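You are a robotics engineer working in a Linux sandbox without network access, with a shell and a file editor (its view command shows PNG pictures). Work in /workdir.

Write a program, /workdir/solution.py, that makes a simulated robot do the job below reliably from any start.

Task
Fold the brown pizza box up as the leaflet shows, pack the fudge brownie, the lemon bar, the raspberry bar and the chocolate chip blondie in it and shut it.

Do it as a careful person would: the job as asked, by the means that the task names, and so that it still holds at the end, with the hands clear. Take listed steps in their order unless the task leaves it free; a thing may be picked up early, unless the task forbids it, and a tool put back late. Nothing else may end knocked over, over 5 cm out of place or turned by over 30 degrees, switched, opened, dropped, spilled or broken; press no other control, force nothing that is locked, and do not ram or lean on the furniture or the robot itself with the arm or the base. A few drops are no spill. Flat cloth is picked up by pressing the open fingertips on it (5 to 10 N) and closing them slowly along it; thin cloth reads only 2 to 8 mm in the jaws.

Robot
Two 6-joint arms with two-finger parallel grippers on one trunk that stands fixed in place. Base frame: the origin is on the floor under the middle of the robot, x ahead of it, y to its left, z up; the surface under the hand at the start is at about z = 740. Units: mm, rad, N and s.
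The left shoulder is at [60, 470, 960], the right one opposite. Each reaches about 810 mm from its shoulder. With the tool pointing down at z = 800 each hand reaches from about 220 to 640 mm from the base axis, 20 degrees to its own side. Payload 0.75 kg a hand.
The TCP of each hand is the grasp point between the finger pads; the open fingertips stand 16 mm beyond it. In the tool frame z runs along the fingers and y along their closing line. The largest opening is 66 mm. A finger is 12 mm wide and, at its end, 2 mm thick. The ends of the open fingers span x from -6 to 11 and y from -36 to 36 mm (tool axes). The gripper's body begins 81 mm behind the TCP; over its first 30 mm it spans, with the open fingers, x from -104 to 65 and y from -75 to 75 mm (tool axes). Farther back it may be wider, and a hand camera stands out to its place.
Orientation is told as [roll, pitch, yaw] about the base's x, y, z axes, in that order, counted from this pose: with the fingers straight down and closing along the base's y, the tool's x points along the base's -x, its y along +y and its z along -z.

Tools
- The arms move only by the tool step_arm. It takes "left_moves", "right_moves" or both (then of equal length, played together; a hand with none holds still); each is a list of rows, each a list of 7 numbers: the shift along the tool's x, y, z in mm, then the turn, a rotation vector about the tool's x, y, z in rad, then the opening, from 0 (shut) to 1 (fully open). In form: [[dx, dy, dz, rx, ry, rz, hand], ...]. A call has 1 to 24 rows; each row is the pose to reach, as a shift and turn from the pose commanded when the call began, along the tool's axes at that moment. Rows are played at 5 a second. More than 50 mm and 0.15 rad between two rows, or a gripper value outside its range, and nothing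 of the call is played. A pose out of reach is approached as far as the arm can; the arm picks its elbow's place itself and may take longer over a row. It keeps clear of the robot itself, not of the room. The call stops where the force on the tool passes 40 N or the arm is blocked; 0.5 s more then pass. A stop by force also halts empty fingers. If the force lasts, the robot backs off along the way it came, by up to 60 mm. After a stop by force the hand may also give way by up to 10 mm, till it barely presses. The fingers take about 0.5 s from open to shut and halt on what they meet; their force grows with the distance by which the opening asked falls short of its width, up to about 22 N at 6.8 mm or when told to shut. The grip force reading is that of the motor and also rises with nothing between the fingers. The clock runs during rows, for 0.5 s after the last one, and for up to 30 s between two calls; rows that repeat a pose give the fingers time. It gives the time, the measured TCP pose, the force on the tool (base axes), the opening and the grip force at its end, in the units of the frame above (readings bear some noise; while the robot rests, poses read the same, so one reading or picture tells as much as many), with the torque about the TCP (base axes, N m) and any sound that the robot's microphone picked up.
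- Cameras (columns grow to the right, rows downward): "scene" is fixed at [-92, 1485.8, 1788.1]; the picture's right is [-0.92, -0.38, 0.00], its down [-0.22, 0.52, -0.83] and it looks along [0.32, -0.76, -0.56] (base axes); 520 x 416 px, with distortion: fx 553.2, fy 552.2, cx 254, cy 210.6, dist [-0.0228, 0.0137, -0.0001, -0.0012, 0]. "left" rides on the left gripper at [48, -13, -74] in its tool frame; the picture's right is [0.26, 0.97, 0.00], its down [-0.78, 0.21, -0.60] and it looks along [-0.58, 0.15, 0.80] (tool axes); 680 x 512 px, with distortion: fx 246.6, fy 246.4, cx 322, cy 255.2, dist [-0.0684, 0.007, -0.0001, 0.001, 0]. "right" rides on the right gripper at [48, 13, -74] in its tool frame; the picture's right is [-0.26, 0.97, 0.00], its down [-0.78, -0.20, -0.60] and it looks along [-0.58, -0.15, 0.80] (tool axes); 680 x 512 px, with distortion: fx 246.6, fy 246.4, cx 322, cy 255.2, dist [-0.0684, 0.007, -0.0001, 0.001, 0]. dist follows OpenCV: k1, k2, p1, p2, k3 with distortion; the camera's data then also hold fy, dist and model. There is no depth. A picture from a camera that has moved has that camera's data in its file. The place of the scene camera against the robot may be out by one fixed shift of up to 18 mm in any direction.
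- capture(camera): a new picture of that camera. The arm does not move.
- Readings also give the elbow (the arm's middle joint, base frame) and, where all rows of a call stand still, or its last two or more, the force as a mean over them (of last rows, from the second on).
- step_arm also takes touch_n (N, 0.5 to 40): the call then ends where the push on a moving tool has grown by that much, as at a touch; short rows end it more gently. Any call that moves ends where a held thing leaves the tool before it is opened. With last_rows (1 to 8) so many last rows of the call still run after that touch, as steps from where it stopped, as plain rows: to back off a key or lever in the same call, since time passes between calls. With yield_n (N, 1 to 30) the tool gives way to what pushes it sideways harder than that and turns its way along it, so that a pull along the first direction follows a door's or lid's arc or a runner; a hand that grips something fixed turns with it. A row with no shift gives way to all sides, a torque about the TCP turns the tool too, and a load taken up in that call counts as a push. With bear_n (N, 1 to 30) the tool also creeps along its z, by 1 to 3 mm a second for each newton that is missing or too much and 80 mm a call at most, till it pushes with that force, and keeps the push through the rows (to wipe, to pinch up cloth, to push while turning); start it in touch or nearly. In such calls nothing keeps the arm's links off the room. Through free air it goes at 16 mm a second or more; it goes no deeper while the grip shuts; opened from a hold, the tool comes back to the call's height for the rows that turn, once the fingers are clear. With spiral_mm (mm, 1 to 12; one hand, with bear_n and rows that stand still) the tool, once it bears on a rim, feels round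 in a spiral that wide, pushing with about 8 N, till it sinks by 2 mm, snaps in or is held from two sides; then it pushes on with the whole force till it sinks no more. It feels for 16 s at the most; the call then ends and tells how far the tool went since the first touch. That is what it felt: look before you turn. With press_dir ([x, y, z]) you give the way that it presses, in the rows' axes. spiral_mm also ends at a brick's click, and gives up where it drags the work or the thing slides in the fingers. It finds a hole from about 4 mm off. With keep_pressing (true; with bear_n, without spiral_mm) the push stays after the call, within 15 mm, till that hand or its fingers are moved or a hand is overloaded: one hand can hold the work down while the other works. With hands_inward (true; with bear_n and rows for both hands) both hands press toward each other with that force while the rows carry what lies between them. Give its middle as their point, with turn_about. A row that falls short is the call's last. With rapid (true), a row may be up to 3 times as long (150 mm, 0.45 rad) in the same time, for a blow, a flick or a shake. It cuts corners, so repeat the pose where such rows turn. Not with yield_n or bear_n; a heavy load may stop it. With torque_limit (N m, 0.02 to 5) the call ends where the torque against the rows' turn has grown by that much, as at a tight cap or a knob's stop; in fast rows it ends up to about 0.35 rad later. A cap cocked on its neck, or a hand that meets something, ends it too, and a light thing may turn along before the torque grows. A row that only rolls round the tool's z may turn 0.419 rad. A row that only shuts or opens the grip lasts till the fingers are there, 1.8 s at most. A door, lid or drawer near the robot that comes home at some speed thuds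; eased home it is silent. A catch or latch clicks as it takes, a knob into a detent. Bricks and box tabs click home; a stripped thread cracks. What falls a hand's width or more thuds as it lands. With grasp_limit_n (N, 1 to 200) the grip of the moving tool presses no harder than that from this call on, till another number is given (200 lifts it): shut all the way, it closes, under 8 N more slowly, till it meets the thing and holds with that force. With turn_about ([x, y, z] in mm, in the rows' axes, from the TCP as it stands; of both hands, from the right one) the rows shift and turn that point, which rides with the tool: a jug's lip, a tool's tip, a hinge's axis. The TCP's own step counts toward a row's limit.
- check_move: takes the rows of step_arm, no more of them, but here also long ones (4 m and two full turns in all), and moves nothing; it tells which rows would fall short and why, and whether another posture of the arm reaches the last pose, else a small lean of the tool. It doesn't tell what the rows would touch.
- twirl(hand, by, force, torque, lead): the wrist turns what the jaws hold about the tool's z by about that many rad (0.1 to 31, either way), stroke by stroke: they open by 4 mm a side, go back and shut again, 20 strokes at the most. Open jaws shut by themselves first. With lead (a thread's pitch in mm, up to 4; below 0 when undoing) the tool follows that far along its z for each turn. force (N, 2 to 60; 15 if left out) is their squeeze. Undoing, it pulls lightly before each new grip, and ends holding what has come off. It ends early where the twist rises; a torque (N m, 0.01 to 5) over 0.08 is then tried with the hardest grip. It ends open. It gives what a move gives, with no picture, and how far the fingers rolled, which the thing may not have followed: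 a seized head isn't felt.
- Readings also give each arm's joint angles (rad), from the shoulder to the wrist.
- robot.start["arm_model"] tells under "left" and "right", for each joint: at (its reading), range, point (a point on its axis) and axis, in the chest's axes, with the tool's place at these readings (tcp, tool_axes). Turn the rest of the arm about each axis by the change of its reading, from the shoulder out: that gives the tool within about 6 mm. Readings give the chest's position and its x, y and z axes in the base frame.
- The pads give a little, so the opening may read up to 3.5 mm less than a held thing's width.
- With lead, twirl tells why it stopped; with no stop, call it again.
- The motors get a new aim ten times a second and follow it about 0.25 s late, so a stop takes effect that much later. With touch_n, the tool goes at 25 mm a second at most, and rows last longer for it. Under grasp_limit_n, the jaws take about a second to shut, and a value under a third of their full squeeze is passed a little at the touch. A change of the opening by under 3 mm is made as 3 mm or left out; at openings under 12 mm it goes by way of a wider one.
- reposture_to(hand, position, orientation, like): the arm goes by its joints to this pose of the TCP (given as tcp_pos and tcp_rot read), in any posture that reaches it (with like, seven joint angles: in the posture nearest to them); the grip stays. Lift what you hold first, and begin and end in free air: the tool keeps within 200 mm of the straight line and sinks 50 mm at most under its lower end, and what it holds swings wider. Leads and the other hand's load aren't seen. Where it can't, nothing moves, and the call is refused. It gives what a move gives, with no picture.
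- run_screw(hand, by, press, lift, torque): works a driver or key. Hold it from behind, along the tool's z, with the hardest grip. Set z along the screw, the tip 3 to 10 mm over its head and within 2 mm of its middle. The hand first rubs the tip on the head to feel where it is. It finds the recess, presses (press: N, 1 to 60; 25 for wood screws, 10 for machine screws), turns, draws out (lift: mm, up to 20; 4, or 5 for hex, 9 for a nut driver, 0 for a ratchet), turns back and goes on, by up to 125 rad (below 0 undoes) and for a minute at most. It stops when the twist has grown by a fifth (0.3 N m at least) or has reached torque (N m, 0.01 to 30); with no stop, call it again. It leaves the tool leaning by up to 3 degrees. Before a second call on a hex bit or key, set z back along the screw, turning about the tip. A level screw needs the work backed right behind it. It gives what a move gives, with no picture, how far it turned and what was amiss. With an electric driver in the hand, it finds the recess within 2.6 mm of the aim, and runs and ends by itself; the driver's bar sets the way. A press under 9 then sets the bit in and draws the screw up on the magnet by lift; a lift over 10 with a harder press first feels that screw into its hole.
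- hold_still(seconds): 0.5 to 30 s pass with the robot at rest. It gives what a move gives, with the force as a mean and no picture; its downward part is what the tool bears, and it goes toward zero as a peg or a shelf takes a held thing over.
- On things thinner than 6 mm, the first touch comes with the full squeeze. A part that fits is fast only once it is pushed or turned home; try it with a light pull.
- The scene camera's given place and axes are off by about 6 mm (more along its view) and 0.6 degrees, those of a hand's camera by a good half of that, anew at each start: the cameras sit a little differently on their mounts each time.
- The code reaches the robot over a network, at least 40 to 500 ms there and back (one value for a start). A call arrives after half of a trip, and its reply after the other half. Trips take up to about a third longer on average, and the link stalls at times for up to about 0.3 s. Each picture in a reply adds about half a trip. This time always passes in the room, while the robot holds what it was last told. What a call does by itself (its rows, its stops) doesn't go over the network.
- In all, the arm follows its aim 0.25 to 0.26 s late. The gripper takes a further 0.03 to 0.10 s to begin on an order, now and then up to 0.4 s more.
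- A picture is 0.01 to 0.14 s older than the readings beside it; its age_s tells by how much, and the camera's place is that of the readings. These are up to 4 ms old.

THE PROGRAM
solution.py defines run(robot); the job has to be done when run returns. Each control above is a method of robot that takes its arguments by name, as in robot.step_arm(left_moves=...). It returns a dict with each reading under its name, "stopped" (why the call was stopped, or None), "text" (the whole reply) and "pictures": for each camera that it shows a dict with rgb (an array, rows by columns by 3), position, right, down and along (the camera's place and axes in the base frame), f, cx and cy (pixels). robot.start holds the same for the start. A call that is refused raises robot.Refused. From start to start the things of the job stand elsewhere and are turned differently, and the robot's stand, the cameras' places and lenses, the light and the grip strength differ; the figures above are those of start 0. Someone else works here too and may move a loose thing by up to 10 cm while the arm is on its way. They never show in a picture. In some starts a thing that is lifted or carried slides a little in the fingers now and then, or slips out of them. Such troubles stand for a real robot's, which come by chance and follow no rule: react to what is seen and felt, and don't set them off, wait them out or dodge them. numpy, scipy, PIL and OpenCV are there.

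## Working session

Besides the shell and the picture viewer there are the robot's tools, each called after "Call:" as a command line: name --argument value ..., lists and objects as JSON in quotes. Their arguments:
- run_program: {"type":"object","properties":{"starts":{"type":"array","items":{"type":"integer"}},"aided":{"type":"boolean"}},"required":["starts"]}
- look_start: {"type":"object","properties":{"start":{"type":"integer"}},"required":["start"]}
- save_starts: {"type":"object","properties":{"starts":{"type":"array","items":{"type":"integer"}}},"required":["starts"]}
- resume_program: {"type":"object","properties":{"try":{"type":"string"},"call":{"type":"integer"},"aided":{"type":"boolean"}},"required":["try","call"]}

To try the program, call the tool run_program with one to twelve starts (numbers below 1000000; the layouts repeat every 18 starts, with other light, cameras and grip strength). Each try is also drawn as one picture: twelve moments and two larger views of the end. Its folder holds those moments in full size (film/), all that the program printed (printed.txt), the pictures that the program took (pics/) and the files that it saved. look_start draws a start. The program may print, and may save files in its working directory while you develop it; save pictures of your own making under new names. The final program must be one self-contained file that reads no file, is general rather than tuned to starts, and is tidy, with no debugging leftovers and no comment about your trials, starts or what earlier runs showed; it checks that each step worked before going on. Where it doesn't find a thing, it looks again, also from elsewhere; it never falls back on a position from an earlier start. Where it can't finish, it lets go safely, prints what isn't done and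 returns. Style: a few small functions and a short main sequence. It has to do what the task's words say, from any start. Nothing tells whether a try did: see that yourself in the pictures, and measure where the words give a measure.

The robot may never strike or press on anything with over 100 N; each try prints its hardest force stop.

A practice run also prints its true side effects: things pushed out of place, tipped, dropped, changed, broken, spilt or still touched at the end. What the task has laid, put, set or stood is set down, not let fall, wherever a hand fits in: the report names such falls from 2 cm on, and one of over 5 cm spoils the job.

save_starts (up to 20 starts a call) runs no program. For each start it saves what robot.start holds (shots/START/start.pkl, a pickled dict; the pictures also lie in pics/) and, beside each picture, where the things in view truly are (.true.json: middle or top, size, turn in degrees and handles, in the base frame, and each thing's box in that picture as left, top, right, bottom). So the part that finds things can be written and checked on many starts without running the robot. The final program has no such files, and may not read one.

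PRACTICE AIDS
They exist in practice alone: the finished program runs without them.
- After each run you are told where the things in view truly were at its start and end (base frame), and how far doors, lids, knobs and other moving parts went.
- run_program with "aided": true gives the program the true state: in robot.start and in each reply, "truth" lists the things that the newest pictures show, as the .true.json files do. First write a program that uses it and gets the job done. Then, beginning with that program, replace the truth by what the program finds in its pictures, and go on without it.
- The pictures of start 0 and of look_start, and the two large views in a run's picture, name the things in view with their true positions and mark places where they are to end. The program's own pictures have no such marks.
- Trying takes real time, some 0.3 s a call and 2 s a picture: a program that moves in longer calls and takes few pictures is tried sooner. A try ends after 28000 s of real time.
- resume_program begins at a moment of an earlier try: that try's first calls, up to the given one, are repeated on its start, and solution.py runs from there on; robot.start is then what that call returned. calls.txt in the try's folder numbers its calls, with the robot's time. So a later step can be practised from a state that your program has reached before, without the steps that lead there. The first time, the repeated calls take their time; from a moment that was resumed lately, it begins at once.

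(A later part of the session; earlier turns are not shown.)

Call:
resume_program --try "runs/068_start0" --call 906 --aided true

```text
start 0: the program crashed; ended at 2155 s after 115 calls; force stops 0; side effects: shoe basket was pushed out of place; picture: runs/072_start0/film.png
truly, at the start (base frame, mm): brown pizza box middle [458.0, 199.0, 741.0], turned 17.0 degrees; fudge brownie middle [595.0, -283.0, 754.0], turned 74.0 degrees; brown pizza box inside top [457.0, 201.0, 743.0], turned 17.0 degrees; lemon bar middle [619.0, -213.0, 754.0], turned 72.0 degrees; raspberry bar middle [491.0, -247.0, 754.0], turned 70.0 degrees; chocolate chip blondie middle [515.0, -177.0, 754.0], turned 68.0 degrees; brown pizza box left front ear middle [380.0, 48.0, 741.0], turned to -0.0 degrees (shut 90.0, open 0.0); brown pizza box left side middle [345.0, 165.0, 741.0], turned to 0.0 degrees (shut 90.0, open 0.0); brown pizza box front wall middle [493.0, 81.0, 741.0], turned to -0.0 degrees (shut 90.0, open 0.0); brown pizza box left back ear middle [309.0, 282.0, 741.0], turned to 0.0 degrees (shut 90.0, open 0.0); brown pizza box wall top middle [502.0, 52.0, 741.0], turned to -0.0 degrees (shut 90.0, open 0.0); brown pizza box inner wall middle [510.0, 24.0, 741.0], turned to -0.0 degrees (shut 90.0, open 0.0); air vent middle [360.0, -395.0, 751.0], turned -90.0 degrees; bottle collar middle [450.0, -395.0, 752.0], turned -90.0 degrees; small baking sheet middle [555.0, -230.0, 746.0], turned 71.0 degrees; brown pizza box back wall middle [422.0, 317.0, 741.0], turned to -0.0 degrees (shut 90.0, open 0.0)
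truly, at the end (base frame, mm): brown pizza box middle [411.0, -7.0, 741.0], turned -3.0 degrees; fudge brownie middle [595.0, -283.0, 754.0], turned 74.0 degrees; brown pizza box inside top [411.0, -5.0, 743.0], turned -3.0 degrees; lemon bar middle [619.0, -213.0, 754.0], turned 72.0 degrees; raspberry bar middle [491.0, -247.0, 754.0], turned 70.0 degrees; chocolate chip blondie middle [515.0, -177.0, 754.0], turned 68.0 degrees; brown pizza box back wall middle [418.0, 113.0, 754.0], turned to 28.4 degrees (shut 90.0, open 0.0); brown pizza box left back ear middle [355.0, 87.0, 767.0], turned to 95.1 degrees (shut 90.0, open 0.0); brown pizza box right back ear middle [478.0, 80.0, 768.0], turned to 93.2 degrees (shut 90.0, open 0.0); brown pizza box lid middle [425.0, 217.0, 809.0], turned to -1.0 degrees (shut 90.0, open 0.0); brown pizza box wall top middle [405.0, -100.0, 794.0], turned to 92.9 degrees (shut 90.0, open 0.0); brown pizza box left side middle [320.0, -2.0, 768.0], turned to 91.4 degrees (shut 90.0, open 0.0); brown pizza box inner wall middle [406.0, -97.0, 768.0], turned to 86.3 degrees (shut 90.0, open 0.0); brown pizza box front wall middle [405.0, -104.0, 768.0], turned to 89.5 degrees (shut 90.0, open 0.0); brown pizza box right side middle [502.0, -13.0, 768.0], turned to 90.8 degrees (shut 90.0, open 0.0); brown pizza box left lid wing middle [337.0, 216.0, 829.0], turned to 89.6 degrees (shut 90.0, open 0.0)
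truly, parts that move: brown pizza box left front ear turns from 90 (shut) to 0 (open) degrees: -0 at the start, -0 to 89.6 on the way, 89.6 at the end; brown pizza box left side turns from 90 (shut) to 0 (open) degrees: 0 at the start, 0 to 91.5 on the way, 91.4 at the end; brown pizza box front wall turns from 90 (shut) to 0 (open) degrees: -0 at the start, -0 to 89.6 on the way, 89.5 at the end; brown pizza box left back ear turns from 90 (shut) to 0 (open) degrees: 0 at the start, 0 to 159.9 on the way, 95.1 at the end; brown pizza box wall top turns from 90 (shut) to 0 (open) degrees: -0 at the start, -0 to 95 on the way, 92.9 at the end; brown pizza box inner wall turns from 90 (shut) to 0 (open) degrees: -0 at the start, -0 to 86.3 on the way, 86.3 at the end; brown pizza box back wall turns from 90 (shut) to 0 (open) degrees: -0 at the start, -3.7 to 85.9 on the way, 28.4 at the end; brown pizza box right side turns from 90 (shut) to 0 (open) degrees: 90.8 at the start, 90.7 to 90.8 on the way, 90.8 at the end
 bw=64 rs=91 llw=91 rbe=94 rfe=90 rlw=90 l=12 lf=58
lift42  e [ 0 -1  1] F [ 4 -1  0] gap 2.5 box [422 172 741] -4 0 lfe=90 ls=91 fw=90 lbe=96 wt=93 iw=86 bw=38 rs=91 llw=90 rbe=94 rfe=90 rlw=90 l=6 lf=58
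free    e [0 0 0] F [ 0  1 -3] gap 26.4 box [422 172 741] -4 0 lfe=90 ls=91 fw=90 lbe=96 wt=93 iw=86 bw=21 rs=91 llw=90 rbe=94 rfe=90 rlw=90 l=-2 lf=58
== mark l1 999
travel [-0.19, 0.19, 1.77, -0.0, 1.19, -0.26] [-0.6  2.2  2.9]
behind  e [0 0 0] F [1 0 2] gap 0.0 box [422 172 741] -4 0 lfe=90 ls=91 fw=90 lbe=96 wt=93 iw=86 bw=21 rs=91 llw=90 rbe=94 rfe=90 rlw=90 l=-2 lf=58
(60, 2.1) e [ 0  3 -3] F [ 1  1 -2] gap 0.0 box [423 172 741] -4 0 lfe=90 ls=91 fw=90 lbe=96 wt=93 iw=86 bw=21 rs=91 llw=90 rbe=94 rfe=90 rlw=90 l=6 lf=60
(80, 3.1) e [ 0  2 -1] F [-3  3 -1] gap 0.0 box [423 172 741] -4 0 lfe=90 ls=91 fw=90 lbe=96 wt=93 iw=86 bw=21 rs=91 llw=90 rbe=94 rfe=90 rlw=90 l=9 lf=59
(90, 10) e [0 2 0] F [-4  1  0] gap 0.0 box [423 172 741] -4 0 lfe=90 ls=91 fw=90 lbe=96 wt=93 iw=86 bw=21 rs=91 llw=90 rbe=94 rfe=90 rlw=90 l=9 lf=59
travel [0.77, 0.75, 1.53, 1.58, 0.61, -0.46] [1.7 1.7 8. ]
(90, 45) e [0 2 0] F [-3  3  0] gap 0.0 box [411  -7 741] -3 0 lfe=90 ls=91 fw=90 lbe=95 wt=93 iw=86 bw=28 rs=91 llw=90 rbe=93 rfe=90 rlw=90 l=-1 lf=58
(90, 72) e [1 1 0] F [ 1 -1  2] gap 0.0 box [411  -7 741] -3 0 lfe=90 ls=91 fw=90 lbe=95 wt=93 iw=86 bw=28 rs=91 llw=90 rbe=93 rfe=90 rlw=90 l=-1 lf=58
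(85, 45) e [ 1  1 -3] F [ 4 -4 -1] gap 0.0 box [411  -7 741] -3 0 lfe=90 ls=91 fw=90 lbe=95 wt=93 iw=86 bw=28 rs=91 llw=90 rbe=93 rfe=90 rlw=90 l=-1 lf=58
free    e [0 0 2] F [ 0  0 -2] gap 0.0 box [411  -7 741] -3 0 lfe=90 ls=91 fw=90 lbe=95 wt=93 iw=86 bw=28 rs=91 llw=90 rbe=93 rfe=90 rlw=90 l=-1 lf=58
== mark l2 1017
Traceback (most recent call last):
  File "solution.py", line 158, in run
    main()
    ~~~~^^
  File "solution.py", line 463, in main
    tuck()
    ~~~~^^
  File "solution.py", line 440, in tuck
    travel(R,poke(B,flappt(b,t,f,r)+[0,-10,40],50)); R.air(poke(B,flappt(b,t,f,r)+[0,0,6],50),v=10); st('near',R)
    ~~~~~~^^^^^^^^^^^^^^^^^^^^^^^^^^^^^^^^^^^^^^^^^
  File "solution.py", line 429, in travel
    q=min((q for q,e in sols if e<0.5),key=lambda q:np.abs(q[3])+np.abs(q[5])+0.1*np.abs(q-A.q).sum())
ValueError: min() iterable argument is empty
```

```bash
cd /workdir && ls && ls runs | tail -5 && wc -l src/*.py
```

```text
last.py
mk.py
off.py
pics
runs
shots
solution.py
src
start0
t1.py
t2.py
t3.py
t4.py
t5.py
t6.py
t7.py
t8.py
tools.py
top.py
v
068_start0
069_start0
070_start0
071_start0
072_start0
   77 src/arm0.py
   22 src/base.py
   24 src/dev.py
   19 src/e1.py
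    4 src/e2.py
   29 src/e3.py
   23 src/e4.py
   21 src/e5.py
    2 src/e6.py
   38 src/e7.py
   13 src/e8.py
   14 src/e9.py
   35 src/kin.py
  150 src/ops.py
  141 src/ops2.py
   26 src/x0.py
  638 total
```

```bash
cd /workdir && cat src/base.py src/kin.py src/arm0.py src/dev.py mk.py
```

```text
import numpy as np, pickle, cv2
from scipy.spatial.transform import Rotation as Rot
from numpy.linalg import inv, norm
np.set_printoptions(precision=1,suppress=True,linewidth=220)
R0=np.diag([-1.,1,-1])
TIP=16.0
def rot_of(rpy): return Rot.from_euler('xyz',rpy).as_matrix()@R0
def pose(p=(0,0,0),R=None):
    T=np.eye(4); T[:3,3]=p
    if R is not None: T[:3,:3]=R
    return T
def turn(axis,deg): return Rot.from_rotvec(np.radians(deg)*np.array(axis,float)/norm(axis)).as_matrix()
def about(point,axis,deg):
    R=turn(axis,deg); return pose(np.array(point)-R@point,R)
def axes(z,y):
    z=np.array(z,float); z/=norm(z); y=np.array(y,float); y-=z*(y@z); y/=norm(y); return np.c_[np.cross(y,z),y,z]
def at(p,R,local=(0,0,TIP)): return pose(np.array(p,float)-R@local,R)
def rotvec(R): return Rot.from_matrix(R).as_rotvec()
def between(A,B,t):
    return pose(A[:3,3]+(B[:3,3]-A[:3,3])*t,A[:3,:3]@Rot.from_rotvec(rotvec(A[:3,:3].T@B[:3,:3])*t).as_matrix())
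def xf(T,P): return np.asarray(P,float)@T[:3,:3].T+T[:3,3]
X,Y,Z=np.eye(3)
JOINTS = [0, 1, 3, 4, 5, 6]
class Kin:
    def __init__(s, m, chest):
        s.axis = np.array(m['axis'])[JOINTS]; s.axis /= np.linalg.norm(s.axis, axis=1)[:, None]
        s.point = np.array(m['point'])[JOINTS] + chest
        s.at = np.array(m['at'])[JOINTS]; s.range = np.array(m['range'])[JOINTS]
        u, _, vt = np.linalg.svd(np.array(m['tool_axes']).T)
        s.home = pose(np.array(m['tcp']) + chest, u @ vt)
    def links(s, q):
        Rs = Rot.from_rotvec(s.axis * (q - s.at)[:, None]).as_matrix()
        R = np.eye(3); t = np.zeros(3); A = []; P = []
        for a, p, Ri in zip(s.axis, s.point, Rs):
            A.append(R @ a); P.append(R @ p + t)
            t = t + R @ (p - Ri @ p); R = R @ Ri
        return pose(t, R) @ s.home, np.array(A), np.array(P)
    def fk(s, q, jac=False):
        T, A, P = s.links(q)
        return (T, np.vstack([np.cross(A, T[:3, 3] - P).T, A.T])) if jac else T
    def weight(s, q):
        T, A, P = s.links(q)
        masses = [(P[2], 2), (P[4], 5), (T[:3, 3] - 120 * T[:3, 2], 6)]
        return sum((A * np.cross(p - P, -Z)).sum(1) * (np.arange(6) < n) for p, n in masses) * 9.81e-3
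    def torque(s, q, F, point):
        T, A, P = s.links(q)
        return (A * np.cross(xf(T, point) - P, F)).sum(1) / 1000
    def ik(s, T, q):
        q = np.array(q, float); W = np.array([1, 1, 1, 200, 200, 200.])
        for _ in range(40):
            C, J = s.fk(q, True)
            e = W * np.r_[T[:3, 3] - C[:3, 3], Rot.from_matrix(T[:3, :3] @ C[:3, :3].T).as_rotvec()]
            if np.linalg.norm(e) < 0.02: break
            J = J * W[:, None]
            dq = np.linalg.solve(J.T @ J + 4 * np.eye(6), J.T @ e)
            q = np.clip(q + dq * min(1, 0.4 / np.abs(dq).max()), *s.range.T)
        return q, np.linalg.norm(e)
LOG=[]
class Arm:
    def __init__(s,robot,h,state=None):
        s.r=robot; s.h=h; st=robot.start
        s.kin=Kin(MODEL[h],np.array([0,0,960.]))
        s.note(st); s.q=s.qr.copy(); s.lean=np.zeros(6); s.load=None; s.bias=np.zeros(6); s.g=st[h+'_finger_gap']/66
        s.cmd=pose(s.read[:3,3]+[0,0,3.5],R0)
        if state: s.q,s.lean,s.g,s.cmd=state
    def note(s,r):
        s.read=pose(r[s.h+'_tcp_pos'],rot_of(r[s.h+'_tcp_rot'])); s.qr=s.kin.ik(s.read,np.array(r[s.h+'_joint angles'])[JOINTS])[0]
        s.F=np.array(r[s.h+'_contact_force']); s.M=np.array(r[s.h+'_moment']); s.gap=r[s.h+'_finger_gap']
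    @property
    def T(s): return s.kin.fk(s.q)
    def aim(s,q,lean):
        g=s.kin.weight(q); tau=s.kin.torque(q,*s.load) if s.load is not None else 0
        lead=np.array([0,11,0,0,0,0])-np.array([0,2.7,0,0,0,0])*g+np.array([5,5.6,3,11,7,30])*tau+lean*(np.array([2.2,7,4.5,3,3.5,2.5])+np.array([0,1.05,0.7,0,0,0])*np.abs(g-tau))
        return s.kin.fk(q+s.bias+lead/1000)
    def line(s,T,g=None,v=20,w=0.1,A=None):
        A=s.T if A is None else A
        n=int(max(1,np.ceil(norm(T[:3,3]-A[:3,3])/v),np.ceil(norm(rotvec(A[:3,:3].T@T[:3,:3]))/w)))
        return [(between(A,T,i/n),s.g if g is None else g) for i in range(1,n+1)]
    def aims(s,path):
        out=[]; last=s.cmd
        for T,g in path:
            q,e=s.kin.ik(T,s.q)
            if e>0.5: raise RuntimeError(f'{s.h} unreachable {T[:3,3]} {e} {q}')
            s.lean=np.clip(s.lean+(q-s.q)/0.002,-1,1); s.q=q; C=s.aim(q,s.lean)
            n=int(max(1,np.ceil(norm(C[:3,3]-last[:3,3])/48),np.ceil(norm(rotvec(last[:3,:3].T@C[:3,:3]))/0.145)))
            out+=[(between(last,C,i/n),g) for i in range(1,n+1)]; last=C; s.g=g
        return out
    def rows(s,aims):
        D=[inv(s.cmd)@C for C,_ in aims]; s.cmd=aims[-1][0]
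        return [[*map(float,d[:3,3]),*map(float,rotvec(d[:3,:3])),float(g)] for d,(_,g) in zip(D,aims)]
    def follow(s,path,**k): return play({s:path},**k)
    def go(s,T,g=None,v=20,w=0.1,hold=0,**k):
        p=s.line(T,g,v,w); return s.follow(p+p[-1:]*hold,**k)
    def learn(s): s.bias=s.bias+s.q-s.qr; s.q=s.qr.copy()
    def air(s,T,g=None,**k):
        s.load=None; s.go(T,g,**{'v':40,'w':0.14,**k}); s.learn()
    def touch(s,T,depth=5):
        s.go(pose([0,0,-depth])@T,v=4); dz=s.read[2,3]-T[2,3]; s.q=s.qr.copy(); return dz
    def bear(s,path,n,**k): return s.follow(path,bear_n=n,press_dir=[*map(float,s.cmd[:3,:3].T@-Z)],**k)
    def sync(s):
        C=s.cmd; q=s.q; like=[*map(float,q[:2]),0.,*map(float,q[2:])]
        r=ROBOT.reposture_to(hand=s.h,position=[*map(float,C[:3,3])],orientation=[*map(float,Rot.from_matrix(C[:3,:3]@R0).as_euler('xyz'))],like=like)
        for a in ARMS: a.note(r)
        global LAST; LAST=r
    def err(s): return s.read[:3,3]-s.T[:3,3]
def play(paths,**k):
    A={a:a.aims(p) for a,p in paths.items()}; n=max(map(len,A.values()))
    A={a:v+v[-1:]*(n-len(v)) for a,v in A.items()}
    for i in range(0,n,24):
        r=ROBOT.step_arm(**{a.h+'_moves':a.rows(v[i:i+24]) for a,v in A.items()},**k)
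        for a in ARMS: a.note(r)
        extra=[l for l in r['text'].split('\n') if not l.startswith(('left_','right_','time_s','chest','left joints','right joints','stops so far','hardest press'))]
        if extra: print('   !',extra)
        for a in A:
            if a.h+' hand out of reach' in r['text']: a.cmd=a.aim(a.qr,a.lean); a.q=a.qr.copy()
        if r['stopped']:
            for a in A: a.q=a.qr.copy(); a.lean=np.zeros(6); a.cmd=a.read.copy()
            break
    global LAST; LAST=r
    return r
TRUTH={}
def see(c,quiet=False):
    r=ROBOT.capture(camera=c); truth(r,quiet); return r['pictures'][c]
def truth(r=None,quiet=False):
    r=r or LAST
    for t in r.get('truth',[]): TRUTH[t['name'].replace('brown pizza box','').strip() or 'box']=t
    names=[t['name'].replace('brown pizza box','').strip() for t in r.get('truth',[]) if 'now' in t and abs(t['now'])>0.5]
    b=TRUTH.get('box')
    if b and not quiet: print('  box',b['centre'],b['yaw'],'tilt',b['tilt'],{n:TRUTH[n]['now'] for n in names})
def boxpose():
    b=TRUTH['box']; return pose([*b['centre'][:2],740],turn(Z,b['yaw']))
def setup(robot):
    global ROBOT,ARMS,MODEL,LAST
    ROBOT=robot; LAST=robot.start; MODEL=robot.start['arm_model']; ARMS=[Arm(robot,'left'),Arm(robot,'right')]; truth(); return ARMS
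import base64
CALLS=0; S={}
class Counted:
    def __init__(s,r): s._r=r; s.start=r.start; s.Refused=r.Refused
    def __getattr__(s,n):
        f=getattr(s._r,n)
        def g(**k):
            global CALLS
            r=f(**k); CALLS+=1; return r
        return g
def mark(name):
    st=dict(calls=CALLS,S=S,TRUTH=TRUTH,MODEL=MODEL,LAST={k:v for k,v in LAST.items() if k!='pictures'},arms=[{k:v for k,v in a.__dict__.items() if k not in('r','kin')} for a in ARMS])
    pickle.dump(st,open(f'state_{name}.pkl','wb')); print('== mark',name,CALLS)
def run(robot):
    global ROBOT,ARMS,MODEL,LAST,CALLS,L,R
    robot=Counted(robot)
    if RESUME:
        st=pickle.loads(base64.b64decode(RESUME)); CALLS=st['calls']; S.update(st['S']); TRUTH.update(st['TRUTH']); MODEL=st['MODEL']; LAST=st['LAST']; ROBOT=robot
        ARMS=[]
        for d in st['arms']:
            a=Arm.__new__(Arm); a.__dict__.update(d); a.r=robot; a.kin=Kin(MODEL[a.h],np.array([0,0,960.])); ARMS.append(a)
    else: setup(robot)
    L,R=ARMS
    main()
import sys,base64,pickle,glob
exp=sys.argv[1]; res='RESUME=None\n'
if len(sys.argv)>2:
    d=glob.glob(f'runs/{int(sys.argv[2]):03d}_*')[0] if sys.argv[2].isdigit() else sys.argv[2]
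    b=open(glob.glob(f'{d}/**/state_{sys.argv[3]}.pkl',recursive=True)[0],'rb').read()
    res=f'RESUME={base64.b64encode(b)!r}\n'; print('try',d,'call',pickle.loads(b)['calls'])
open('solution.py','w').write(''.join(open(f'src/{f}.py').read() for f in ['base','kin','arm0','dev','ops','ops2',exp])+res)
```

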